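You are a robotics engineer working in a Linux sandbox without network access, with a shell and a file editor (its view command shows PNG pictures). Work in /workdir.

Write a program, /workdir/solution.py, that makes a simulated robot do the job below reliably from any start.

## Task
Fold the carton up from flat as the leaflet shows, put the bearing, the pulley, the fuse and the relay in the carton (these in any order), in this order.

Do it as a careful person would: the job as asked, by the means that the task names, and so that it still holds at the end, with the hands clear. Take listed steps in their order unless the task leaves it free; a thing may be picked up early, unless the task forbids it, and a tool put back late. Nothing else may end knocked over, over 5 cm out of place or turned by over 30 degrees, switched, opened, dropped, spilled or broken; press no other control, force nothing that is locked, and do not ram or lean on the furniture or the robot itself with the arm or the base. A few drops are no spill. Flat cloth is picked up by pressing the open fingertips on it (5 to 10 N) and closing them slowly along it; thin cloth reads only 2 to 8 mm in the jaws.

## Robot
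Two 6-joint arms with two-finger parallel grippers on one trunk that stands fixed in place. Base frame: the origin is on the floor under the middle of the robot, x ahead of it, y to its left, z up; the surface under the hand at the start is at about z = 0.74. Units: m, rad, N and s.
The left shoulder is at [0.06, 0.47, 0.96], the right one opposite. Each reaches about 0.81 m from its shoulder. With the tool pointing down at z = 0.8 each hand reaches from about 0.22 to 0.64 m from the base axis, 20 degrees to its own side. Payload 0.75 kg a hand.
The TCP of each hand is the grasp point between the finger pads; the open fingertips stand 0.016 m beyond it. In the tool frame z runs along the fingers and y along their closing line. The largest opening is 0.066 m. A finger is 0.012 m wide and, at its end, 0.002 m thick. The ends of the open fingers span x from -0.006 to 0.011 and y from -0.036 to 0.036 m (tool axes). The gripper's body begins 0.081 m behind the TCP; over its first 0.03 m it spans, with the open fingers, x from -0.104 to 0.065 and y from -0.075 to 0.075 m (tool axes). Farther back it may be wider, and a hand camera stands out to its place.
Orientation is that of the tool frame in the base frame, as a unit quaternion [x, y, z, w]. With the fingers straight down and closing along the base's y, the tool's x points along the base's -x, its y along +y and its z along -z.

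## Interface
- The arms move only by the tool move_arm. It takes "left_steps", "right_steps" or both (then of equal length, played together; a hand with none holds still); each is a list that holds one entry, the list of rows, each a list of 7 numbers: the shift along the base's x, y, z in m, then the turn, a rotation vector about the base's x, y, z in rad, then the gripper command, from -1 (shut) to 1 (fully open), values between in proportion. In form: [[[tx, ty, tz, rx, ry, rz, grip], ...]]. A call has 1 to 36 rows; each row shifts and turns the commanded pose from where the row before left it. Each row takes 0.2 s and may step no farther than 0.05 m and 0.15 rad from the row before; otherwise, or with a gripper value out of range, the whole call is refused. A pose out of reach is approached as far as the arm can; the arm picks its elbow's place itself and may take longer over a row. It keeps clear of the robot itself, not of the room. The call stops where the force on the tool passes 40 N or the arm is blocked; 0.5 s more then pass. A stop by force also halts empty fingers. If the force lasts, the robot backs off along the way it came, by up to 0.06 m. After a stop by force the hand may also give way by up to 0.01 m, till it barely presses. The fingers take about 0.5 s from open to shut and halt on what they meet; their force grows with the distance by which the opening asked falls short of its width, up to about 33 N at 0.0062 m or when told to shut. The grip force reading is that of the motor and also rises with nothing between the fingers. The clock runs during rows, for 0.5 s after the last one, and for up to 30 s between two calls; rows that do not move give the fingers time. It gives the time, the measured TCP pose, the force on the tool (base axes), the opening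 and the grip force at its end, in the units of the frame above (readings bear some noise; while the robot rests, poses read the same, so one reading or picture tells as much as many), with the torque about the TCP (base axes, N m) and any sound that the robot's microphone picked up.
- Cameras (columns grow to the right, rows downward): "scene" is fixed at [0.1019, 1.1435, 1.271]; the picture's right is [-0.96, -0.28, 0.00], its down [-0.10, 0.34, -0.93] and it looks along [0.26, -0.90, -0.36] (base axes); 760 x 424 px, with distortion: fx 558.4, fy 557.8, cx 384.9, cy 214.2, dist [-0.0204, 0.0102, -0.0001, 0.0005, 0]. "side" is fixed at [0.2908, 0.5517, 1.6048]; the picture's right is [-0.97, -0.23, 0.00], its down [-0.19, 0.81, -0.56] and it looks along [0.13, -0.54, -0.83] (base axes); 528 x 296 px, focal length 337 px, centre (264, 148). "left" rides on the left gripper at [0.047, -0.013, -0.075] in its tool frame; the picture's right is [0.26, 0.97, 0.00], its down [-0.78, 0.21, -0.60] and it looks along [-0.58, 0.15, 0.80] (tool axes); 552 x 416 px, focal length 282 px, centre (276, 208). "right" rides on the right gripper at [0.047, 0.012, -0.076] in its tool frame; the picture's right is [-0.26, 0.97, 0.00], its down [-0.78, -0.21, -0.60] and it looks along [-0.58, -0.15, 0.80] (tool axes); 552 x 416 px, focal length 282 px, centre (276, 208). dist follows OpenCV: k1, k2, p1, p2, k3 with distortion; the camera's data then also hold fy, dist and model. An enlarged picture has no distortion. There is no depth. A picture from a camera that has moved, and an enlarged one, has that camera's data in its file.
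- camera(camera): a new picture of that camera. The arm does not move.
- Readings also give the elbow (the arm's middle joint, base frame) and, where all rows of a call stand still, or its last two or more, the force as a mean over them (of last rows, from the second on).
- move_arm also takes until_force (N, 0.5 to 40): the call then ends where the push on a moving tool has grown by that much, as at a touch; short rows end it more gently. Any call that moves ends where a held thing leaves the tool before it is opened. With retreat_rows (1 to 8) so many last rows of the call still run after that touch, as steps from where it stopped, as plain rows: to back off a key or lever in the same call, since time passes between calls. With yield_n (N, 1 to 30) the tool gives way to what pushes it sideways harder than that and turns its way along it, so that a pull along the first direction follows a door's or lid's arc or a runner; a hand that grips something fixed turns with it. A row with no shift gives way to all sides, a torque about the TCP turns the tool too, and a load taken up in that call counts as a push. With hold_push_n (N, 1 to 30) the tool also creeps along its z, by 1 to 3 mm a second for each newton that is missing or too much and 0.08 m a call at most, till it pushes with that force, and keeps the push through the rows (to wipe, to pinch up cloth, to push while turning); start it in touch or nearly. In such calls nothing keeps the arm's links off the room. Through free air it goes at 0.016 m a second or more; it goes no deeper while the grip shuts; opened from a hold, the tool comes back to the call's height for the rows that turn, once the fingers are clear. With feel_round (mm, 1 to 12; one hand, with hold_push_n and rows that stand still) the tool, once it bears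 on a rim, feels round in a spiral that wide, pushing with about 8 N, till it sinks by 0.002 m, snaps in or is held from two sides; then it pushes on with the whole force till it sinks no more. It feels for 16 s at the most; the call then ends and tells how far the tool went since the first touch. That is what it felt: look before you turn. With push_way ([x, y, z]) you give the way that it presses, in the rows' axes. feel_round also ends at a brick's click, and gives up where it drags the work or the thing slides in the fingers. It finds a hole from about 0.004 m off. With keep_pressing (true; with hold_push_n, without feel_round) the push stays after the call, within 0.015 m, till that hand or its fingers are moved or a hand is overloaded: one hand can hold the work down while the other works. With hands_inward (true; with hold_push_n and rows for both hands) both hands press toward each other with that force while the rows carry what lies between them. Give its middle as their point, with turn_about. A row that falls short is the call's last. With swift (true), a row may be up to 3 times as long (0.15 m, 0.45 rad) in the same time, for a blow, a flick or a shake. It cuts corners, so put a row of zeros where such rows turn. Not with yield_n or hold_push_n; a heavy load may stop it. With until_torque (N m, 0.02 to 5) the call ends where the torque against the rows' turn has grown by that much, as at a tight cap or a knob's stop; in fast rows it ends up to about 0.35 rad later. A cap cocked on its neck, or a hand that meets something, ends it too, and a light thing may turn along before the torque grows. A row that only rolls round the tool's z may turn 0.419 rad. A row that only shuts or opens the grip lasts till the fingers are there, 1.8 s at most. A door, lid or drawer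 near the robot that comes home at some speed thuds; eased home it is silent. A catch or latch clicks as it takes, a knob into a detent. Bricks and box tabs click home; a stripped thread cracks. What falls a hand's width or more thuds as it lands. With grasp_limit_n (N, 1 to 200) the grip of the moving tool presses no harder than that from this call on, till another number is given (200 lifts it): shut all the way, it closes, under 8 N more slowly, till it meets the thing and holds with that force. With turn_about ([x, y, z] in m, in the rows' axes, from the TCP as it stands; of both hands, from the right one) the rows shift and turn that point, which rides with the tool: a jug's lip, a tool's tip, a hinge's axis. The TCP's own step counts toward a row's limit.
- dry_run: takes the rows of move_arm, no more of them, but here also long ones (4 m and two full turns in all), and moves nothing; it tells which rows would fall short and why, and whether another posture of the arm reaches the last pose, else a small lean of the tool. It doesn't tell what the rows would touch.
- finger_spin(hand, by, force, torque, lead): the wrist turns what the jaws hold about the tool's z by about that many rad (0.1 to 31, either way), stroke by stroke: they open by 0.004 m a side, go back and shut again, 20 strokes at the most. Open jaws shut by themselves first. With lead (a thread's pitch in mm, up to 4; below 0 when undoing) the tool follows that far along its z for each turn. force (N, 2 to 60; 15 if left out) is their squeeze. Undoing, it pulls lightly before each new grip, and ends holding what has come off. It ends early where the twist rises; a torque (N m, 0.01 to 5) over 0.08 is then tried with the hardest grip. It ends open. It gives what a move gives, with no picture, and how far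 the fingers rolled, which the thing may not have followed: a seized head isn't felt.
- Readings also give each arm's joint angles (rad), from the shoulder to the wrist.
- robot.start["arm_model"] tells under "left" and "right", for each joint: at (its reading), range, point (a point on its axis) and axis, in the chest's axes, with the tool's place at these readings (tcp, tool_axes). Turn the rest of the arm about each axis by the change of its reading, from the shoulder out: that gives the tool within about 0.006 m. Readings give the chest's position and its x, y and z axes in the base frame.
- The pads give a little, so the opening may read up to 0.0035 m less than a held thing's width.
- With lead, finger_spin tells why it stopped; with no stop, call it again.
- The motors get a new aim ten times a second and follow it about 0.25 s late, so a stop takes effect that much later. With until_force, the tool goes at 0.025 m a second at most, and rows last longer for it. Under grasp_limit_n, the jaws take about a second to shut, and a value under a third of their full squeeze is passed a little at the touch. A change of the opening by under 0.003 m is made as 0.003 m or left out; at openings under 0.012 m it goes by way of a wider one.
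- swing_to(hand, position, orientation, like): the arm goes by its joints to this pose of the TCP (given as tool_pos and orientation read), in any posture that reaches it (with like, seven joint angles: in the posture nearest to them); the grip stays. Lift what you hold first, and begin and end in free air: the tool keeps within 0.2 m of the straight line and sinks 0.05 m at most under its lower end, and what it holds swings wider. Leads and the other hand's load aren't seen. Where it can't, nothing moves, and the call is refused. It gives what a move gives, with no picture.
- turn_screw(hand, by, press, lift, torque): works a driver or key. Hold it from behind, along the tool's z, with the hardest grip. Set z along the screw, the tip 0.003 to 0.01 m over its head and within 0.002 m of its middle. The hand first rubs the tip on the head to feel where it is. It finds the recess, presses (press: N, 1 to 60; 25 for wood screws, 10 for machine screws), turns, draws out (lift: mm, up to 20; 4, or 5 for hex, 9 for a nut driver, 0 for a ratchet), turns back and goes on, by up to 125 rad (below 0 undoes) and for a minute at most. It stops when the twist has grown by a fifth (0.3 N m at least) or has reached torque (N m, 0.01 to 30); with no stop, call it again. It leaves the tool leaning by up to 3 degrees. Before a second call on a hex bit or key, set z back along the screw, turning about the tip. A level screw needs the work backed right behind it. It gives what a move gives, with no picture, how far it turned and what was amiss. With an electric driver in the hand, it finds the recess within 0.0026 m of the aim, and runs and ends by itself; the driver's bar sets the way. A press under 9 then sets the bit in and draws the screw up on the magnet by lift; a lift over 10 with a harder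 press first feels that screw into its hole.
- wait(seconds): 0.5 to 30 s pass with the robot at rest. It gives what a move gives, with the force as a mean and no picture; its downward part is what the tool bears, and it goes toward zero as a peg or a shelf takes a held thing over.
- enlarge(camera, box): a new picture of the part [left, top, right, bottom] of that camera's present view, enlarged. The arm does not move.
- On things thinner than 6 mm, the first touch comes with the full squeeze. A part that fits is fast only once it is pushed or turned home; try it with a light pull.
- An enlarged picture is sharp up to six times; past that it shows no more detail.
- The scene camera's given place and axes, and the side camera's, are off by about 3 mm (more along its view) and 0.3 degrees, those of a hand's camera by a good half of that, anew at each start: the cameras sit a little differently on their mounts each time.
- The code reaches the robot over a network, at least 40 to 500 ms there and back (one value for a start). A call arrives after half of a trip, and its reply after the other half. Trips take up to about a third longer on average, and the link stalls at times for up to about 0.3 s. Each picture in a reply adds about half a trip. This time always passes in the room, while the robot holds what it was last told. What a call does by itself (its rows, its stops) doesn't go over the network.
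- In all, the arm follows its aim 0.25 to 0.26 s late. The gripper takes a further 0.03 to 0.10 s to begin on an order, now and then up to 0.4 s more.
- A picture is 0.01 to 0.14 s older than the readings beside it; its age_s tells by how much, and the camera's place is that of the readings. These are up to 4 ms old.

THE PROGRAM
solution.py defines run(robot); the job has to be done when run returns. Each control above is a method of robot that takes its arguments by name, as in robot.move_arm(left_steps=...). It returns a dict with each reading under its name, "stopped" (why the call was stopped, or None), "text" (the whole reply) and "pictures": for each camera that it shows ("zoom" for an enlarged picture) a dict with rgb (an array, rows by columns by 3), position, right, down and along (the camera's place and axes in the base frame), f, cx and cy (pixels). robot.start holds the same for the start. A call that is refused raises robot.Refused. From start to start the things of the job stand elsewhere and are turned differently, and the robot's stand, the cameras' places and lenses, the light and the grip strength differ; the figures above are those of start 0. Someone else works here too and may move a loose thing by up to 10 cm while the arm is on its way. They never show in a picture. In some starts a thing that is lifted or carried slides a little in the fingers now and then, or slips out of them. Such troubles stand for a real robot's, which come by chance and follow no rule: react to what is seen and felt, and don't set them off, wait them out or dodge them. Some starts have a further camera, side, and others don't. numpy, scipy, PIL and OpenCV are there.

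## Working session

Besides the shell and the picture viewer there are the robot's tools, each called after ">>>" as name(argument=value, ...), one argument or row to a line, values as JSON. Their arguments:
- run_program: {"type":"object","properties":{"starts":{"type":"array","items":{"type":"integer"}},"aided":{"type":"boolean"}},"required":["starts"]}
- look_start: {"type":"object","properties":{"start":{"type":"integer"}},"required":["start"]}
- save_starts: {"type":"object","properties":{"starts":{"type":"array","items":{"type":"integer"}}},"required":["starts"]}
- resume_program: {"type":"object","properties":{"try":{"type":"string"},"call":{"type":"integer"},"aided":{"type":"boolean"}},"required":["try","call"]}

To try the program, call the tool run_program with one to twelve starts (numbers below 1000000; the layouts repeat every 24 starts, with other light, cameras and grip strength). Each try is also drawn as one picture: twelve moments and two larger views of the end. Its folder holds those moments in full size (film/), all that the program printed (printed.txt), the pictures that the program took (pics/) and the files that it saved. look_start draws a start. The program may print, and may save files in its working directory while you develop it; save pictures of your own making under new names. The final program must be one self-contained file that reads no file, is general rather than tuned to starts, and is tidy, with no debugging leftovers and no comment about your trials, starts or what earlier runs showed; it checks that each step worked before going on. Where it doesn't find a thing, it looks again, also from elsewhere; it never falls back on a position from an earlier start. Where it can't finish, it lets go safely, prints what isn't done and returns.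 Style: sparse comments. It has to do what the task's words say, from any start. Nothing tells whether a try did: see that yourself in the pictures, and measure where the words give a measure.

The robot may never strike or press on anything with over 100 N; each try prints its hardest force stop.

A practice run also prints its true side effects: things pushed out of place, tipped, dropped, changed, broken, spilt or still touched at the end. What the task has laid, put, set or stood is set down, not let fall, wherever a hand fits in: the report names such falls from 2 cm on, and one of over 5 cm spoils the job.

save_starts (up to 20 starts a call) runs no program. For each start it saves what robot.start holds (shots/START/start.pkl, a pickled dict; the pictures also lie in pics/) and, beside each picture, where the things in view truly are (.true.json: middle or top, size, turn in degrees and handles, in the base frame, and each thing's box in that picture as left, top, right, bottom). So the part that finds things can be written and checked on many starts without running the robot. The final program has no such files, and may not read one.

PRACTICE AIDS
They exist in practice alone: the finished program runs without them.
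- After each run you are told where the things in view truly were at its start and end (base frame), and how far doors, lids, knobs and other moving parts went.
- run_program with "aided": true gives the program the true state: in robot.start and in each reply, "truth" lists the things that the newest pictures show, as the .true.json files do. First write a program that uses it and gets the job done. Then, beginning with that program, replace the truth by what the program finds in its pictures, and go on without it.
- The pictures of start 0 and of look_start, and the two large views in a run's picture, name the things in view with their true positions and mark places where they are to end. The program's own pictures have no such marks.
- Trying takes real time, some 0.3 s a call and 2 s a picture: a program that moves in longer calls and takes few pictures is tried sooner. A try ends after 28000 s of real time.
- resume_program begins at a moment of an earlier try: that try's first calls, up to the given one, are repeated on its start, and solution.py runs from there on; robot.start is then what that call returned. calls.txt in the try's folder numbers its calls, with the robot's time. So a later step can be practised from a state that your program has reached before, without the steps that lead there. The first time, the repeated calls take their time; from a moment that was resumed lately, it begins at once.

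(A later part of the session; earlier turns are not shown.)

```bash
cd /workdir && cat src/d_bench.py src/e_fold.py
```

```text
class Bench:
    """The robot and what it knows of the things on its table."""

    def __init__(self, robot):
        self.robot, self.rig, self.carton, self.table_edge = robot, Rig(robot), Carton(), None

    def look_pose(self, arm, lean=25):
        end = self.carton.point(arm.side * 0.17, 0, 0)
        end[:2] = np.clip(end[0], 0.37, 0.47), -arm.side * np.clip(-arm.side * end[1], 0.14, 0.26)
        return aimed_at(end, sidewise(arm, -Y, lean), 0.25)

    def clear_for(self, arm):
        """Takes the other hand out of the middle of the table."""
        other = self.rig.other(arm)
        if -other.side * other.target()[0][1] < 0.16:
            self.rig.travel({other: [self.look_pose(other)]})

    def withdraw(self):
        """Opens the hands a little and takes them clear, by turns in case they are in each other's way."""
        waiting = sorted(self.rig.arms, key=lambda arm: arm.holding)
        for arm in waiting * 4:
            if arm not in waiting:
                continue
            try:
                arm.relax()
                position, axes = arm.pose()
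                if position[2] < ALOFT[2] - 0.01:
                    back = position - 0.03 * axes[:, 2]
                    self.rig.move({arm: [(position, axes, min(arm.opening + 0.012, OPEN)), STAY, STAY, (back, None, None)]})
                self.rig.travel({arm: [self.look_pose(arm)]})
                waiting.remove(arm)
            except Setback:
                continue

    def insist(self, what, step, *arguments, tries=5):
        """Tries the step till it works; tells whether it did."""
        for _ in range(tries):
            try:
                step(*arguments)
                return True
            except Setback as setback:
                print(f"Trying to {what}: {setback}.")
                self.withdraw()
        return False

    def find_blank(self):
        """Finds the flat blank, and from it how the arms' readings are off."""
        rig, carton, sightings = self.rig, self.carton, []
        scene = View(self.robot.camera(camera="scene")["pictures"]["scene"])
        state = carton.search_pose([scene], {**carton.state, "x": 0.45, "y": 0, "yaw": 0}, 0.2, 90, 0.02)
        carton.state = carton.refine([scene], carton.search_pose([scene], state, 0.024, 8, 0.008), carton.POSE, (5, 3, 2))[0]
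        for hold, lean, back, distance in ((sidewise, 25, 0, 0.25), (endwise, 40, 0, 0.24), (endwise, 12, 0.06, 0.21),
                                           (sidewise, 10, 0, 0.19), (sidewise, 35, 0.06, 0.3)):
            ends = {arm: np.minimum(carton.point(arm.side * 0.17, 0, 0), [0.47, 1, 1]) - back * X for arm in rig.arms}
            for arm, end in ends.items():
                end[1] = -arm.side * max(-arm.side * end[1], 0.14)
            rig.travel({arm: [aimed_at(end, hold(arm, -Y, lean), distance)] for arm, end in ends.items()})
            for view in map(rig.view, rig.arms):
                state = carton.search_pose([view], carton.state, 0.07, 12, 0.01)
                state, (matches,), share = carton.refine([view], state, {**carton.POSE, "z": 0.02, "roll": 5, "pitch": 5},
                                                         (24, 16, 10, 6, 4, 3))
                if share > 0.8 and len(matches[0]) > 60:
                    sightings.append(Sighting(carton, view, state, matches))
            misses = calibrate(rig.arms, carton, sightings)
        sightings = [s for s, miss in zip(sightings, misses) if miss < 5]
        if len(sightings) < len(misses):
            calibrate(rig.arms, carton, sightings)
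        if min(sum(s.view.arm is arm for s in sightings) for arm in rig.arms) < 3:
            raise Setback("the blank was not seen alike from all sides")

    def look(self, arms, *doubts):
        """Brings the carton's pose up to date, and the creases in doubt; each doubt lists the settings to try."""
        rig, views = self.rig, []
        for lean in 25, 8:
            if views or not set(arms) <= set(rig.views):
                rig.travel({arm: [self.look_pose(arm, lean)] for arm in arms})
                rig.views = {arm: rig.view(arm) for arm in arms}
            views += [rig.views[arm].within(self.table_edge) for arm in arms]
            if self.carton.fit(views, doubts, held=any(arm.holding for arm in rig.arms)):
                return
        raise Setback("the carton is not where it was looked for")


class Finger:
    """One fingertip, steered in mm and N along the carton's u (counted toward the hand's own end), its v, and up."""

    def __init__(self, folder, arm, axes, width=0, toward=None):
        self.folder, self.rig, self.carton, self.arm = folder, folder.rig, folder.carton, arm
        self.axes, self.width, self.ground = axes, width, folder.ground[arm]
        self.toward = None if toward is None else self.vector(*toward, 0)

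    def vector(self, u, v, up):
        return self.arm.side * u * self.carton.u + v * self.carton.v + up * Z

    def point(self, u, v, height):
        return self.carton.point(0, 0, self.ground) + self.vector(u, v, height) / 1000

    def pose(self, u, v, height, width=None, axes=None):
        self.width, self.axes = self.width if width is None else width, self.axes if axes is None else axes
        return tip_at(self.point(u, v, height), self.axes, self.width / 1000, self.toward)

    def reach(self, *points):
        self.rig.travel({self.arm: [self.pose(*point) for point in points]})

    def go(self, *points, push=NONE, step=20):
        """The holding hand meanwhile pushes back."""
        self.arm.push, holder = self.vector(*push), self.rig.other(self.arm)
        if holder.holding:
            holder.push = -0.6 * self.arm.push * [1, 1, 0]
        self.rig.move({self.arm: [self.pose(*point) for point in points]}, step / 1000)

    def plant(self, u, v):
        """Stands the tip on the table."""
        self.reach((u, v, 10))
        self.rig.touch_down({self.arm: self.pose(u, v, 0)}, 15)
        self.arm.relax()
        self.ground = self.folder.ground[self.arm] = self.arm.tip(self.toward)[2] - TABLE


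def polar(radius, degrees):
    return radius * np.array([cos(degrees), sin(degrees)])


class Folder:
    """Folds the carton. One hand holds it down while the other works."""

    def __init__(self, bench):
        self.bench, self.rig, self.carton = bench, bench.rig, bench.carton
        self.ground = dict.fromkeys(self.rig.arms, 0.002)

    @property
    def station(self):
        return max(0.39, self.bench.table_edge + 0.085)

    def press(self, spots, lean):
        """Stands each hand's shut fingers on the card at (u, v), and presses."""
        fingers = {}
        for arm, spot in spots.items():
            for tilt in 0, -4, -8:
                fingers[arm] = Finger(self, arm, sidewise(arm, -Y, lean, tilt))
                if arm.stretch(*fingers[arm].pose(*spot, 0)[:2]) < 0.52:
                    break
        self.rig.travel({arm: [fingers[arm].pose(*spot, 14)] for arm, spot in spots.items()})
        self.rig.touch_down({arm: fingers[arm].pose(*spot, 4) for arm, spot in spots.items()}, 17)
        self.ground.update({arm: arm.tip()[2] - TABLE - THICK for arm in spots})

    def hold(self, arm, u, v, lean):
        self.press({arm: (u, v)}, lean)
        self.bench.look([self.rig.other(arm)])
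        arm.holding = True

    def shift(self, x, slack=1):
        """Slides the carton by its flat ends to the middle of the table, square to the robot and this far from it."""
        rig, carton = self.rig, self.carton
        flat = [arm for arm in rig.arms if carton["outer", arm.side] < 15]
        for _ in range(4):
            self.bench.look(rig.arms)
            middle, goal, yaw = carton.point(0, 0, 0), np.array([x, 0, TABLE]), carton["yaw"]
            if not flat or max(abs(middle[0] - x) / 0.008, abs(middle[1]) / 0.015, abs(yaw) / 4) < slack:
                return
            across = {arm: np.clip(1000 * (0.4 - carton.point(arm.side * 0.16, 0, 0)[0]), -45, 45) for arm in flat}
            self.press({arm: (160, across[arm]) if arm in flat else (47, 0) for arm in rig.arms}, 23)
            ways, shares = {}, np.linspace(0, 1, 2 + int(abs(yaw) / 5))[1:]
            for arm in rig.arms:
                (position, axes), spoke = arm.target(), arm.tip() - middle
                shifts = [t * (goal - middle) + turn(np.radians(-t * yaw) * Z) @ spoke - spoke for t in shares]
                ways[arm] = [(position + shift, axes, None) for shift in shifts]
                arm.push = 7 * unit(shifts[-1] - ([NONE] + shifts)[-2])
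            rig.move(ways, 0.008)
            rig.move({arm: [(way[-1][0] + 1.4 * (way[-1][0] - arm.pose()[0]) * [1, 1, 0], None, None)] for arm, way in ways.items()}, 0.004)
            carton.state.update(x=x, y=0, yaw=0)
        raise Setback("the carton does not slide into place")

    def repeat(self, action, arm, doubt, done, complaint):
        """Acts and looks by turns till it is done."""
        for tries_left in 3, 2, 1, 0:
            self.bench.look([arm], doubt)
            if done():
                return
            if tries_left:
                action()
        raise Setback(complaint)

    def lift_ear(self, arm, sv):
        """Pushes on the edge of a flat ear, so that friction takes it up."""
        finger, v = Finger(self, arm, endwise(arm, self.carton.u, 14), 66, (1, 0)), sv * 100
        finger.plant(192, v)
        finger.go((186.5, v, 0), (186.5, v, 0), push=(-11, 0, -2))
        for angles in (3, 7, 12, 17, 22), (27, 32, 37, 42):
            finger.go(*[(114.7 + 71.5 * cos(a), v, 71.5 * sin(a)) for a in angles],
                      push=(-11 * cos(angles[1] + 2), 0, -11 * sin(angles[1] + 2)), step=7)
        finger.go((181, v, 55), (205, v, 40))

    def pull_wall(self, arm, sv):
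        """Takes the lifted ear in the jaws and turns the wall up by it."""
        rig, v = self.rig, sv * 105
        finger = Finger(self, arm, endwise(arm, self.carton.u, 42), 66, (1, 0))
        finger.reach((205, v, 20))
        finger.go((200, v, 5), (166, v, 7))
        rig.move({arm: [(None, None, 0)] * 3})
        if arm.opening < 0.0008:
            raise Setback("the ear is not in the jaws")
        rig.travel({rig.other(arm): [self.bench.look_pose(rig.other(arm))]})
        (position, axes), crease, most = arm.target(), finger.point(0, sv * 77, 1), 45 if sv < 0 else 60
        turns = [turn(np.radians(sv * a) * self.carton.u) for a in [*range(5, most + 1, 5), *np.linspace(most, 0.6 * (most - 14), 4)]]
        rig.move({arm: [(crease + r @ (position - crease), r @ axes, None) for r in turns]})
        position, axes = arm.target()
        rig.move({arm: [(None, None, 0.05)] * 3 + [(position - 0.06 * axes[:, 2] + 0.02 * Z, None, None)]})

    def on_ear(self, sv, angle, along, up, off=0):
        """The point beside an ear at this angle, so far along it, up its wall and off its outer face."""
        wall, (out, inward) = self.carton["wall", sv], polar(along, angle) + polar(off, angle - 90)
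        return 114.7 + out, sv * (77 + up * cos(wall) - inward * sin(wall)), up * sin(wall) + inward * cos(wall)

    def flatten_ear(self, arm, sv):
        finger = Finger(self, arm, sidewise(arm, self.carton.u, 15))
        finger.reach(self.on_ear(sv, 40, 56, 14))
        finger.go(*[self.on_ear(sv, angle, 56, 14) for angle in (20, 10, 0, -3)], step=8)
        finger.go(self.on_ear(sv, 30, 56, 14))

    def overfold_wall(self, arm, sv, u):
        """Gets a finger under the wall and lays it nearly onto the base, as it springs halfway back."""
        start = self.carton["wall", sv]
        finger = Finger(self, arm, sidewise(arm, self.carton.u, 32, sv * 8), 66, (0, sv))

        def behind(angle):
            if angle <= 80:
                below = np.interp(angle, [min(start, 79), 80], [max(57 * sin(start) - 7, 8), 11])
                return (u, sv * (77 + 57 * cos(angle) + 1.5 * sin(angle) - 0.2 * below), 57 * sin(angle) - below + 3,
                        np.interp(angle, [min(start, 69), 70], [66, 45]))
            out, up = polar(np.interp(angle, [125, 160], [46, 48]), angle) + polar(2, angle - 90)
            return u, sv * (77 + out), up + 4.5, 45

        finger.reach((u, sv * (90 + 57 * cos(start)), behind(start)[2]))
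        finger.go(behind(start))
        for angle in 30, 45, 60, 80, 100, 115, 130, 142, 152, 160, 166:
            if angle > start:
                push = 0, -sv * (7 if angle <= 80 else 8 * sin(angle)), 4 * cos(angle) if angle < 135 else -10 if angle < 150 else -16
                finger.go(behind(max(start, angle - 7)), behind(angle), push=push, step=6)
                if angle > 50:
                    arm.strain()
        arm.relax()
        finger.go((u, sv * 45, 33), (u, sv * 70, 48), (u, sv * 100, 48))

    def raise_wall(self, sv):
        rig, look, carton, wall, ear = self.rig, self.bench.look, self.carton, ("wall", sv), ("ear", 1, sv)
        right, doubts = [rig.right], (between(wall, 0, 100), between(ear, -45, 45), between(("ear", -1, sv), -45, 10))
        look(rig.arms, *doubts)
        if carton[wall] >= 76:
            return
        self.shift(max(0.425, self.bench.table_edge + 0.112) if sv < 0 else 0.39)
        if carton[wall] < 9:
            if carton[ear] < 11:
                self.hold(rig.left, 135, sv * 100, 20)
                self.repeat(lambda: self.lift_ear(rig.right, sv), rig.right, between(ear, 0, 45), lambda: carton[ear] >= 11,
                            "the ear slips off the finger")
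            self.pull_wall(rig.right, sv)
            look(rig.arms, between(wall, 0, 45), between(ear, 0, 45))
            if carton[wall] < 9:
                raise Setback("the wall did not come up with its ear")
        if carton[wall] < 35 and carton[ear] > 12:
            self.flatten_ear(rig.right, sv)
            look(right, between(wall, 0, 45), between(ear, 0, 45))
        arm, u = (rig.right, -40) if sv < 0 else (rig.left, 80)
        self.hold(rig.other(arm), 10 - u, -sv * 35, 28)
        self.overfold_wall(arm, sv, u)
        carton.state.update({wall: 84, ear: -33, ("ear", -1, sv): -33})
        look(rig.arms, *doubts)
        if carton[wall] < 76:
            raise Setback("the wall sprang too far back")

    def push_wall(self, arm, sv, angle):
        """Pushes a standing wall to this angle, from outside if that is past upright."""
        finger, side = Finger(self, arm, sidewise(arm, self.carton.u, 20)), np.sign(angle - 90)
        finger.reach((85, sv * (77 + 29 * side), 43))
        finger.go((85, sv * (77 + 57 * cos(angle) + 8.5 * side), 43), push=(0, -3 * sv * side, 0), step=8)
        finger.go((85, sv * (77 + 23 * side), 43), step=10)

    def fold_ear(self, arm, sv):
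        wall, ear = ("wall", sv), ("ear", arm.side, sv)
        # The ear of a wall that leans in would catch on the flat end.
        if self.carton[wall] > 88:
            self.push_wall(arm, sv, min(78, 78 - 1.7 * (self.carton[wall] - 91)))
            self.carton.state[wall] = 86
        finger, start = Finger(self, arm, sidewise(arm, self.carton.u, 15)), int(self.carton[ear])
        finger.reach(self.on_ear(sv, start - 20, 52, 33, 12))
        angles = *range(start - 5, 100, 20), *range(110, 171, 10), 130, 110, 90, 70
        finger.go(*[self.on_ear(sv, angle, 52, 33, 12) for angle in angles], step=15)
        self.carton.state[ear] = 80

    def fold_ears(self, arm):
        rig, look, carton = self.rig, self.bench.look, self.carton
        doubts = [between(("ear", arm.side, sv), -45, 85) for sv in SIDES]
        look(rig.arms, *doubts, *[between(("wall", sv), 70, 100) for sv in SIDES])
        self.shift(self.station, 2)
        self.hold(rig.other(arm), 47, 0, 23)
        for sv in SIDES:
            if carton["ear", arm.side, sv] < 50:
                self.fold_ear(arm, sv)
        look(rig.arms, *doubts)
        if min(carton["ear", arm.side, sv] for sv in SIDES) < 50:
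            raise Setback("an ear still stands out")
        carton.state.update({("ear", arm.side, sv): 80 for sv in SIDES})

    def lift_flap(self, arm):
        """Pushes on the edge of a flat end, so that friction takes it up, and curls it."""
        finger = Finger(self, arm, endwise(arm, self.carton.u, 14), 66, (1, 0))
        start = max(self.carton["top", arm.side] + self.carton["inner", arm.side], 0)

        def edge(angle):
            outer = min(max(angle - start, 0) / 3, 6)
            out, up = polar(61, outer) + polar(np.interp(angle, [44, 60], [59, 54]), outer + angle)
            return 118 + out, 0, up

        finger.plant(244, 0)
        finger.go(*[edge(max(start - 5, 0))] * 2, push=(-10, 0, -2))
        for angles in (2, 5, 8, 12, 16), (20, 24, 28), (33, 38, 44):
            push = -10 * cos(angles[1] + 3), 0, -10 * sin(angles[1] + 3)
            finger.go(*[edge(max(start - 5, angle)) for angle in angles], push=push, step=5)
        finger.go(*map(edge, (50, 56, 64)), push=(-7, 0, -3), step=5)
        finger.go((226, 0, 56), (258, 0, 38))

    def raise_end(self, arm):
        """Reaches in under the curled end and stands its outer wall up, past the ears."""
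        finger = Finger(self, arm, endwise(arm, self.carton.u, 42), 66, (1, 0))

        def under(*angles):
            return [(118 + 51 * cos(angle), 0, 51 * sin(angle)) for angle in angles]

        finger.reach((254, 0, 18))
        finger.go((246, 0, 5), (200, 0, 5), (178, 0, 6), push=(-2, 0, 0), step=12)
        for angles in (12, 20, 30), (42, 55), (68, 80):
            finger.go(*under(*angles), push=(-5 * sin(angles[1]), 0, 4 * cos(angles[1])), step=8)
        finger.go(*under(60, 45, 30), (210, 0, 75))

    def roll_end(self, arm):
        """One finger rolls the end over; the other then backs it while the tabs are worked into their slots."""
        rig, u = self.rig, self.carton.u
        finger = Finger(self, arm, endwise(arm, u, 40), 66, (-1, 0))

        def rolled(angle, length, backing):
            inner = np.array([110.7, 57]) - polar(length, angle) + polar(1.5, angle + 90)
            out, down = 123 - inner[0], inner[1] - backing
            return inner[0], 0, inner[1], np.hypot(out, down), endwise(arm, u, np.degrees(np.arctan2(down, out)))

        def rock(leans, width, push=NONE):
            position, axes = arm.target()
            arm.push, tip = push, position + 0.016 * axes[:, 2]
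            rig.move({arm: [(tip - 0.016 * r[:, 2], r, width) for r in (endwise(arm, u, lean) for lean in leans)]})

        finger.reach((215, 0, 78))
        finger.go((180, 0, 78), (145, 0, 86), (100, 0, 86), push=(-2, 0, 0), step=12)
        finger.go(rolled(-38, 35, 42), rolled(-20, 34, 38), push=(-2, 0, -1), step=12)
        finger.go(rolled(-5, 34, 36), rolled(10, 34, 34), push=(0, 0, -4), step=12)
        finger.go(rolled(22, 37, 31), rolled(33, 42, 27), push=(0, 0, -5), step=12)
        finger.go(rolled(47, 46, 22), rolled(62, 47, 17), push=(0, 0, -2), step=12)
        for _ in range(4):
            rock((-3, 0, 3, 6, 8, 8), 0)
            if arm.opening < 0.0105:
                break
            rock((3, -3), arm.opening + 0.004)
        for lean in -4, -8, -12, -16, -20:
            heard = rig.clicks
            rock([lean], 0, -4 * Z)
            if heard >= 2:
                break
        rock([lean] * 3, 0.033)
        rock([0], 0.033)

    def seat_end(self, arm):
        """Presses on top of the rolled end, which takes the tabs all the way down."""
        finger = Finger(self, arm, sidewise(arm, self.carton.u, -3))
        finger.reach((113, 0, 74))
        self.rig.touch_down({arm: finger.pose(113, 0, 63)}, 24)
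        arm.relax()
        finger.go((113, 0, 80))

    def close_end(self, arm):
        rig, look, carton, shapes = self.rig, self.bench.look, self.carton, end_shapes(arm.side)
        outer, top, inner = shapes[0]
        look(rig.arms, shapes)
        stood = carton[outer] > 80
        if not stood or rig.clicks < 2:
            self.shift(self.station, 2.5)
            self.hold(rig.other(arm), 47, 0, 23)
            self.repeat(lambda: self.lift_flap(arm), arm, shapes, lambda: carton[outer] + carton[top] + carton[inner] > 11,
                        "the end slips off the finger")
            self.repeat(lambda: self.raise_end(arm), arm, shapes, lambda: carton[outer] > 25, "the end wall stays down")
            if carton["outer", -arm.side] < 80:
                for sv in SIDES:
                    self.push_wall(arm, sv, 100)
            self.roll_end(arm)
            look(rig.arms, shapes)
            if carton[outer] < 80:
                raise Setback("the end sprang open")
        carton.state.update(shapes[-1])
        self.seat_end(arm)
        if rig.clicks < 2 and not stood:
            raise Setback("the tabs did not click home")
        rig.clicks = 0

    def steps(self):
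        return ([(f"raise the {name} wall", self.raise_wall, sv) for sv, name in zip(SIDES, ("front", "back"))]
                + [(f"fold the {arm.name} ears in", self.fold_ears, arm) for arm in self.rig.arms]
                + [(f"roll the {arm.name} end over", self.close_end, arm) for arm in self.rig.arms])
```

```bash
cd /workdir && cat src/f_parts.py src/g_run.py; cat dev0.py x4.py mk.sh sm.sh lg.sh
```

```text
class Packer:
    """Finds the parts, keeps them out of the way of the folding, and sets them in the carton."""

    SLOTS = {"bearing": (-0.053, -0.033), "pulley": (-0.053, 0.033), "relay": (0.002, 0), "fuse": (0.057, 0)}
    SIGHTS = [(0.3, 0.36), (0.44, 0.44), (0.58, 0.3)], [(0.22, 0.3), (0.4, 0.22), (0.36, 0.56), (0.56, 0.5), (0.68, 0.28)]

    def __init__(self, bench):
        self.bench, self.rig, self.carton = bench, bench.rig, bench.carton
        self.parts, self.table = parts(), np.zeros(GRID.shape[:2], bool)

    def nearer(self, point):
        return self.rig.left if point[1] > 0 else self.rig.right

    def views(self, points, distance):
        self.rig.travel({arm: [aimed_at(point, facing(arm.away(point), np.interp(arm.span(point), [0.4, 0.7], [0, 32])), distance)]
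                         for arm, point in points.items()})
        return [self.rig.view(arm) for arm in points]

    def glance(self, points, distance):
        """What each hand's camera shows around its point: a list of (part, score, place, yaw)."""
        finds = []
        for view in self.views(points, distance):
            self.table |= (view.kind_at(GRID) < 0) & view.near()
            finds += [(part, *fit) for part, fit in spot_parts(view, self.parts).items()]
        return finds

    def survey(self, sights):
        finds = [find for x, y in sights
                 for find in self.glance({arm: np.array([x, -arm.side * y, TABLE]) for arm in self.rig.arms}, 0.3)]
        return sorted(finds, key=lambda find: -find[1])

    def confirm(self, part, place):
        """Looks from close by, where one part is not taken for another."""
        arm = self.nearer(place)
        self.bench.clear_for(arm)
        for _ in range(3):
            finds = [find for find in self.glance({arm: place}, 0.21) if find[0] is part]
            if not finds:
                return False
            if norm(finds[0][2] - place) < 0.025:
                part.place, part.yaw = finds[0][2:]
                return True
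            place = finds[0][2]
        return False

    def locate(self, part):
        if part.place is not None and self.confirm(part, part.place):
            return
        for sights in self.SIGHTS:
            for place in [find[2] for find in self.survey(sights) if find[0] is part][:3]:
                if self.confirm(part, place):
                    return
        raise Setback(f"the {part.name} is not to be seen")

    def explore(self):
        for part, _, place, yaw in reversed(self.survey(self.SIGHTS[0])):
            part.place, part.yaw = place, yaw
        cover = self.table.sum(1)
        self.bench.table_edge = GRID[np.argmax(cover > 0.25 * cover.max()), 0, 0]

    @staticmethod
    def upright(arm, point, heading, give=0):
        """Tool axes that close across the heading and lean no more than it takes to reach the point; and that lean.
        The heading turns toward the lean by `give` times as much, which keeps the fingers level."""
        away, shy = arm.away(point), np.interp(point[0], [0.2, 0.28], [25, 0])
        across = np.degrees(np.arctan2(np.cross(heading, away)[2], heading @ away))
        for lean in range(0, 45, 2):
            axes = facing(turn(np.radians(np.clip(across, -give * lean, give * lean)) * Z) @ heading, 0)
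            axes = turn(np.radians(lean) * np.cross(away, Z) + np.radians(shy) * Y) @ axes
            if arm.stretch(point + 0.016 * Z, axes) < np.interp(lean, [8, 24], [0.575, 0.592]):
                break
        return axes, lean + shy

    def grip(self, part):
        """The arm for the part, its pose around it, and how far it leans there."""
        arm = self.nearer(part.place)
        away, along = arm.away(part.place), np.array([cos(part.yaw), sin(part.yaw), 0])
        axes, lean = self.upright(arm, part.place, away if part.round else np.sign(along @ away) * along, 0.9)
        height = 0.007 + OPEN / 2 * abs(axes[2, 1])
        return arm, tip_at(part.place + 0.014 * Z + axes[:, 2] * (height - 0.014) / axes[2, 2], axes, OPEN), lean

    def pick(self, part):
        rig, (arm, (position, axes, _), _) = self.rig, self.grip(part)
        rig.travel({arm: [(position - 0.045 * axes[:, 2], axes, OPEN)]})
        rig.move({arm: [(position, None, None), STAY]}, 0.012)
        rig.move({arm: [(None, None, 0)] * 5})
        if not 0.02 < arm.opening < OPEN - 0.004:
            raise Setback(f"the jaws missed the {part.name}")
        return arm, position, axes

    def set_down(self, arm, part, position, axes, height):
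        """Carries the part at this height of the TCP, lowers it till it stands, and lets go."""
        rig, level = self.rig, TABLE + height
        try:
            rig.move({arm: [(np.r_[arm.target()[0][:2], level], None, None)]}, 0.02, carrying=True)
            rig.move({arm: [(np.r_[position[:2], level], axes, None), STAY]}, 0.03, free=True, carrying=True)
            rig.move({arm: [(position + 0.012 * Z, None, None)]}, 0.015, carrying=True)
            if arm.opening < 0.02:
                raise Setback(f"the {part.name} slipped out")
            rig.touch_down({arm: (position + 0.008 * Z, None, None)}, 14)
        finally:
            part.place = np.r_[arm.tip()[:2], TABLE]
        arm.relax()
        rig.move({arm: [(None, None, min(arm.opening + 0.011, OPEN))] * 4})
        rig.move({arm: [(np.r_[arm.target()[0][:2], level], None, None)]}, 0.02)

    def take_to(self, part, goal, height):
        """Picks the part up and sets it down where goal(arm, position, axes) says; failing that, where it was."""
        arm, position, axes = self.pick(part)
        try:
            self.set_down(arm, part, *goal(arm, position, axes), height)
        except Setback:
            if arm.width == 0 and arm.opening > 0.02:
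                arm.relax()
                self.set_down(arm, part, position, axes, height)
            raise

    def parking_place(self, part):
        arm, x, y = self.nearer(part.place), GRID[..., 0], GRID[..., 1]
        span = np.linalg.norm((GRID - arm.points[1])[..., :2], axis=-1)
        handy = (-arm.side * y > 0.42) & (x > 0.31) & (span < 0.53)
        for room in 0.065, 0.05, 0.04:
            free = GRID[handy & (around(self.table, room) > 0.96) & (self.gap(part) > room + 0.05)]
            if len(free):
                return free[np.linalg.norm(free - part.place, axis=1).argmin()]
        raise Setback(f"there is no room for the {part.name}")

    def park(self, part):
        shift = self.parking_place(part) - part.place
        self.take_to(part, lambda arm, position, axes: (position + shift, axes), 0.07)

    def move_aside(self, part):
        for _ in range(3):
            self.locate(part)
            if abs(part.place[1]) > 0.37 or part.place[0] > max(0.61, self.bench.table_edge + 0.31):
                return
            self.park(part)
        raise Setback(f"the {part.name} is still in the way")

    def gap(self, part):
        """Distance of each cell of GRID from the other parts."""
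        places = [other.place for other in self.parts if other is not part and other.place is not None]
        return np.min([np.linalg.norm(GRID - place, axis=-1) for place in places or [NONE]], 0)

    def lies_inside(self, part):
        """Looks into the carton, if that is where the part was let go. Only its top keeps its colour there."""
        if part.place is None or norm(part.place - self.carton.point(0, 0, 0)) > 0.16:
            return False
        for arm in self.nearer(part.place), self.rig.other(self.nearer(part.place)):
            self.bench.clear_for(arm)
            view, = self.views({arm: self.carton.point(arm.side * 0.02, 0, 0)}, 0.24)
            top = view.sample(colours(view)[part.colour], view.project(GRID + (part.body[:, 2].max() - 0.002) * Z)) > 0.3
            share = around(top, 0.02) * (self.carton.holds(GRID) & (self.gap(part) > 0.038))
            if share.max() > 0.5:
                part.place = GRID[np.unravel_index(share.argmax(), share.shape)]
                return True
        return False

    def pack(self, part):
        def slot(arm, position, axes):
            self.bench.look([self.rig.other(arm)])
            point = self.carton.point(*self.SLOTS[part.name], 0.01)
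            axes = self.upright(arm, point, self.carton.v)[0]
            return tip_at(point, axes, 0)[:2]

        for _ in range(4):
            if self.lies_inside(part):
                return
            self.locate(part)
            if self.carton.holds(part.place):
                return
            if self.grip(part)[2] > 8:
                self.park(part)
            else:
                self.take_to(part, slot, 0.1)
        raise Setback(f"the {part.name} is still outside")


def do_job(bench, packer):
    """Gives the steps that are left undone."""
    folding = Folder(bench).steps()
    packing = [(f"put the {part.name} in the carton", packer.pack, part) for part in packer.parts]
    if not (bench.insist("find the blank", bench.find_blank) and bench.insist("look over the table", packer.explore)):
        return folding + packing
    for part in packer.parts:
        bench.insist(f"move the {part.name} aside", packer.move_aside, part, tries=3)
    for index, step in enumerate(folding):
        if not bench.insist(*step):
            return folding[index:] + packing
    for step in packing:
        bench.insist(*step)
    # Packing a part again only looks, if it still lies in the carton.
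    return [step for step in packing if not bench.insist(*step, tries=2)]


def run(robot):
    bench = Bench(robot)
    undone = do_job(bench, Packer(bench))
    bench.withdraw()
    print("Not done: " + "; ".join(step[0] for step in undone) if undone else "The carton is folded and holds all four parts.")


# ---- dev shim
import pickle,time,sys
LOG=open('log.txt','w'); RECS=[]; TRACE=[]; KNOWN={}; CALLS=[0]; VERBOSE=[1]; STATES={}
def log(*a):
    print(*[np.round(x,4).tolist() if isinstance(x,(np.ndarray,list,tuple,float,np.floating)) else x for x in a],file=LOG,flush=True)
_print=print
def print(*a,**k):
    if 'file' not in k: _print('PRINT',*a,file=LOG,flush=True)
    _print(*a,**k)
def mm(x): return np.round(np.asarray(x)*1000).astype(int).tolist()
def angles():
    T=KNOWN; flip='carton' in T and abs(T['carton']['yaw']-90)<60; tr=str.maketrans('lrfb','rlbf') if flip else {}
    return ' '.join(f"{n}={a:.0f}" for n,a in sorted((''.join(w[0] for w in n.split()[1:]).translate(tr),t['now']) for n,t in T.items() if 'now' in t) if abs(a)>2.5)
def tpose():
    t=KNOWN.get('carton'); return f"c={mm(t['centre'][:2])} {t['yaw']%180-90:.0f}"+(f" tilt{t['tilt']}" if t['tilt'] else '') if t else ''
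def short(k): return 'xlr'[0]*0+(k if isinstance(k,str) else {'wall':lambda:'xbf'[k[1]]+'w','ear':lambda:'xrl'[k[1]]+'xbf'[k[2]]+'e'}.get(k[0],lambda:'xrl'[k[1]]+{'outer':'ow','top':'wt','inner':'iw'}[k[0]])())
_take=Rig.take
def take(s,r):
    CALLS[0]+=1; KNOWN.update({t['name']:t for t in r.get('truth',[])}); s.last=r; _take(s,r)
    if r['stopped']: log('STOP',CALLS[0],r['stopped'])
    ex=[l for l in r['text'].split('\n') if l.startswith('heard')]
    if ex: log('  TXT',CALLS[0],*ex)
    for a in s.arms: TRACE.append((a.name,r['t'],a.command,a.aim.copy(),a.q.copy(),a.heading.copy(),a.bias.copy(),np.array(a.push),np.r_[a.force,r[a.name+'_wrist_torque']],CALLS[0],a.opening))
    return r
Rig.take=take
def view(s,arm):
    r=s.robot.camera(camera=arm.name); CALLS[0]+=1; KNOWN.update({t['name']:t for t in r.get('truth',[])}); v=View(r['pictures'][arm.name],arm)
    RECS.append(dict(n=CALLS[0],h=arm.name,pic=v.picture,q=arm.q.copy(),reading=arm.reading,off=arm.offset.copy(),mount=arm.mount.copy(),truth=dict(KNOWN),opening=arm.opening,state=dict(B[0].carton.state))); return v
Rig.view=view
B=[None]; P=[None]
def wrap(cls,name,after=None,before=None):
    f=getattr(cls,name)
    def g(s,*a,**k):
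        if before: before(s,*a,**k)
        r=f(s,*a,**k)
        if after: after(s,r,*a,**k)
        return r
    setattr(cls,name,g)
def nm(a): return [getattr(x,'name',x) for x in a]
def at(f):
    p=f.carton.local(f.arm.tip(f.toward))*1000; return np.round([p[0]*f.arm.side,p[1],p[2]-f.ground*1000]).astype(int).tolist()
def fgo(f,r,*pts,**k):
    if VERBOSE[0]>1: h=f.rig.other(f.arm); h=h if h.holding else None; log('   ',np.round(pts[-1][:3]).astype(int).tolist(),'at',at(f),'w%.0f'%(f.arm.opening*1e3),f.arm.force.round().astype(int).tolist(),int(norm(h.force)) if h else '',angles())
wrap(Finger,'go',fgo)
wrap(Finger,'plant',lambda f,r,*a:log('  plant',at(f),'ground %.1f'%(f.ground*1e3),'F',int(norm(f.arm.force))))
wrap(Folder,'press',lambda s,r,spots,lean:log('  press',*[f"{a.name[0]} z{(a.tip()[2]-TABLE)*1e3:.1f} F{a.force.round().astype(int).tolist()} r{a.stretch(*a.pose()):.2f}" for a in spots]))
for n in 'lift_ear','pull_wall','flatten_ear','overfold_wall','fold_ear','push_wall','lift_flap','raise_end','roll_end','seat_end':
    wrap(Folder,n,lambda s,r,*a,n=n:log(CALLS[0],n,*nm(a),'' if r is None else r,'|',angles()))
_refine=Carton.refine; SHARE=[0,0,None]
def refine(s,*a):
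    r=_refine(s,*a); SHARE[:]=r[2],sum(len(m[0]) for m in r[1]),r[0]; return r
Carton.refine=refine
def looked(b,r,arms,*doubts):
    c=b.carton; creases=[k for d in doubts for k in d[0]]; RECS[-1]['doubts']=doubts; RECS[-1]['narms']=len(arms)
    log(CALLS[0],'look',''.join(a.name[0] for a in arms),mm([c['x'],c['y']]),'%.1f z%.1f q%.2f n%d'%(c['yaw'],SHARE[2]['z']*1e3,*SHARE[:2]),*['%s=%.0f'%(short(k),c[k]) for k in creases],'|',tpose(),angles(True) if creases else '')
wrap(Bench,'look',looked)
def snap(b,what,*a,**k):
    log('==',CALLS[0],what); STATES[CALLS[0]]=dict(state=dict(b.carton.state),edge=b.table_edge,arms=[dict(offset=a.offset,mount=a.mount,bias=a.bias.copy(),command=a.command,aim=a.aim.copy(),heading=a.heading.copy(),width=a.width) for a in b.rig.arms],parts=[(p.place,p.yaw) for p in P[0].parts] if P[0] else [],table=np.packbits(P[0].table).tobytes() if P[0] else None)
wrap(Bench,'insist',before=snap)
_init=Bench.__init__
def init(s,robot): _init(s,robot); B[0]=s; KNOWN.update({t['name']:t for t in robot.start.get('truth',[])})
Bench.__init__=init
_cal=calibrate
def calibrate(*a):
    r=_cal(*a)
    if len(r)>7 or VERBOSE[0]>1: log('cal',r.round(1))
    return r
def save(robot):
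    pickle.dump(dict(start=robot.start,recs=RECS,trace=TRACE,states=STATES),open('recs.pkl','wb'))
_move=Rig.move
def rmove(s,ways,*a,**k):
    _move(s,ways,*a,**k)
    if VERBOSE[0] and sys._getframe(1).f_code.co_name=='rock':
        a=list(ways)[0]; c=B[0].carton; p=c.local(a.tip())*1000; z=a.pose()[1][:,2]
        log('    rock',[round(p[0]*a.side),round(p[2])],'lean %.0f w%.1f'%(np.degrees(np.arcsin(-a.side*z@c.u)),a.opening*1e3),a.force.round().astype(int).tolist(),angles())
Rig.move=rmove
_angles=angles; LASTA=[set()]
def angles(full=False):
    now=_angles().split(); 
    if full: LASTA[0]=set(now); return ' '.join(now)
    gone=[n+'=0' for n in {x.split('=')[0] for x in LASTA[0]}-{x.split('=')[0] for x in now}]
    out=[x for x in now if x not in LASTA[0]]+gone; LASTA[0]=set(now); return ' '.join(out)

wrap(Packer,'__init__',lambda s,r,*a:P.__setitem__(0,s))
def tp(n):
    t=KNOWN.get(n); return f"{mm(t['centre'])} {t['yaw']%180:.0f}"+(f" tilt{t['tilt']}" if t.get('tilt') else '') if t else ''
wrap(Packer,'confirm',lambda s,r,p,pl:log(CALLS[0],'confirm',p.name,*([mm(p.place[:2]),int(p.yaw%180)] if r else ['NO',mm(pl[:2])]),'|',tp(p.name)))
wrap(Packer,'survey',lambda s,r,si:log(CALLS[0],'survey',*[f"{p.name[0]}{sc:.2f}{(pl[:2]*100).round().astype(int).tolist()}" for p,sc,pl,y in r]))
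wrap(Packer,'explore',lambda s,r:log('edge',s.bench.table_edge))
wrap(Packer,'pick',lambda s,r,p:log(CALLS[0],'pick',p.name,'tip',mm(r[0].tip()-TABLE*Z),'lean %.0f w%.1f'%(np.degrees(np.arccos(-r[2][2,2])),r[0].opening*1e3),r[0].force.round().astype(int).tolist()))
def sd(s,r,*a,**k):
    if sys._getframe(3).f_code.co_name=='set_down':
        for arm in a[0]: log(CALLS[0],'down',mm(arm.tip()-TABLE*Z),'local',mm(B[0].carton.local(arm.tip())[:2]),'w%.1f'%(arm.opening*1e3),arm.force.round().astype(int).tolist())
wrap(Rig,'touch_down',sd)

wrap(Packer,'lies_inside',lambda s,r,p:log(CALLS[0],'inside',p.name,mm(p.place[:2]),'|',tp(p.name)) if r else None)
def sd2(s,r,*a,**k):
    if sys._getframe(2).f_code.co_name=='seat_end':
        for arm in a[0]: log('  seat',mm(B[0].carton.local(arm.tip())),arm.force.round().astype(int).tolist(),angles())
wrap(Rig,'touch_down',sd2)
_run=run
def run(robot):
    VERBOSE[0]=2
    wrap(Bench,'find_blank',before=lambda *a:CALLS.__setitem__(0,CALLS[0]+1))
    try: _run(robot)
    finally: save(robot)
#!/bin/bash
cd /workdir; cat src/[a-z]_*.py dev0.py $1 > solution.py; python3 -m py_compile solution.py
#!/bin/bash
# summary of all logs of a run number
for d in /workdir/runs/$1*; do echo "## $(basename $d) calls $(wc -l < $d/calls.txt) $(grep -h '^edge' $d/log.txt)"; awk '/^==/{c=$2} /^[0-9]+ /{c=$1} /^STOP/&&!/left the tool/{print substr($0,1,90)} /^PRINT/{print c, substr($0,7,130)}' $d/log.txt | sed 's/Trying to //; s/(the readings.*//'; grep -A12 Traceback $d/printed.txt; done
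#!/bin/bash
d=$(ls -d /workdir/runs/*${1}|tail -1); sed 's/, / /g' $d/log.txt
```

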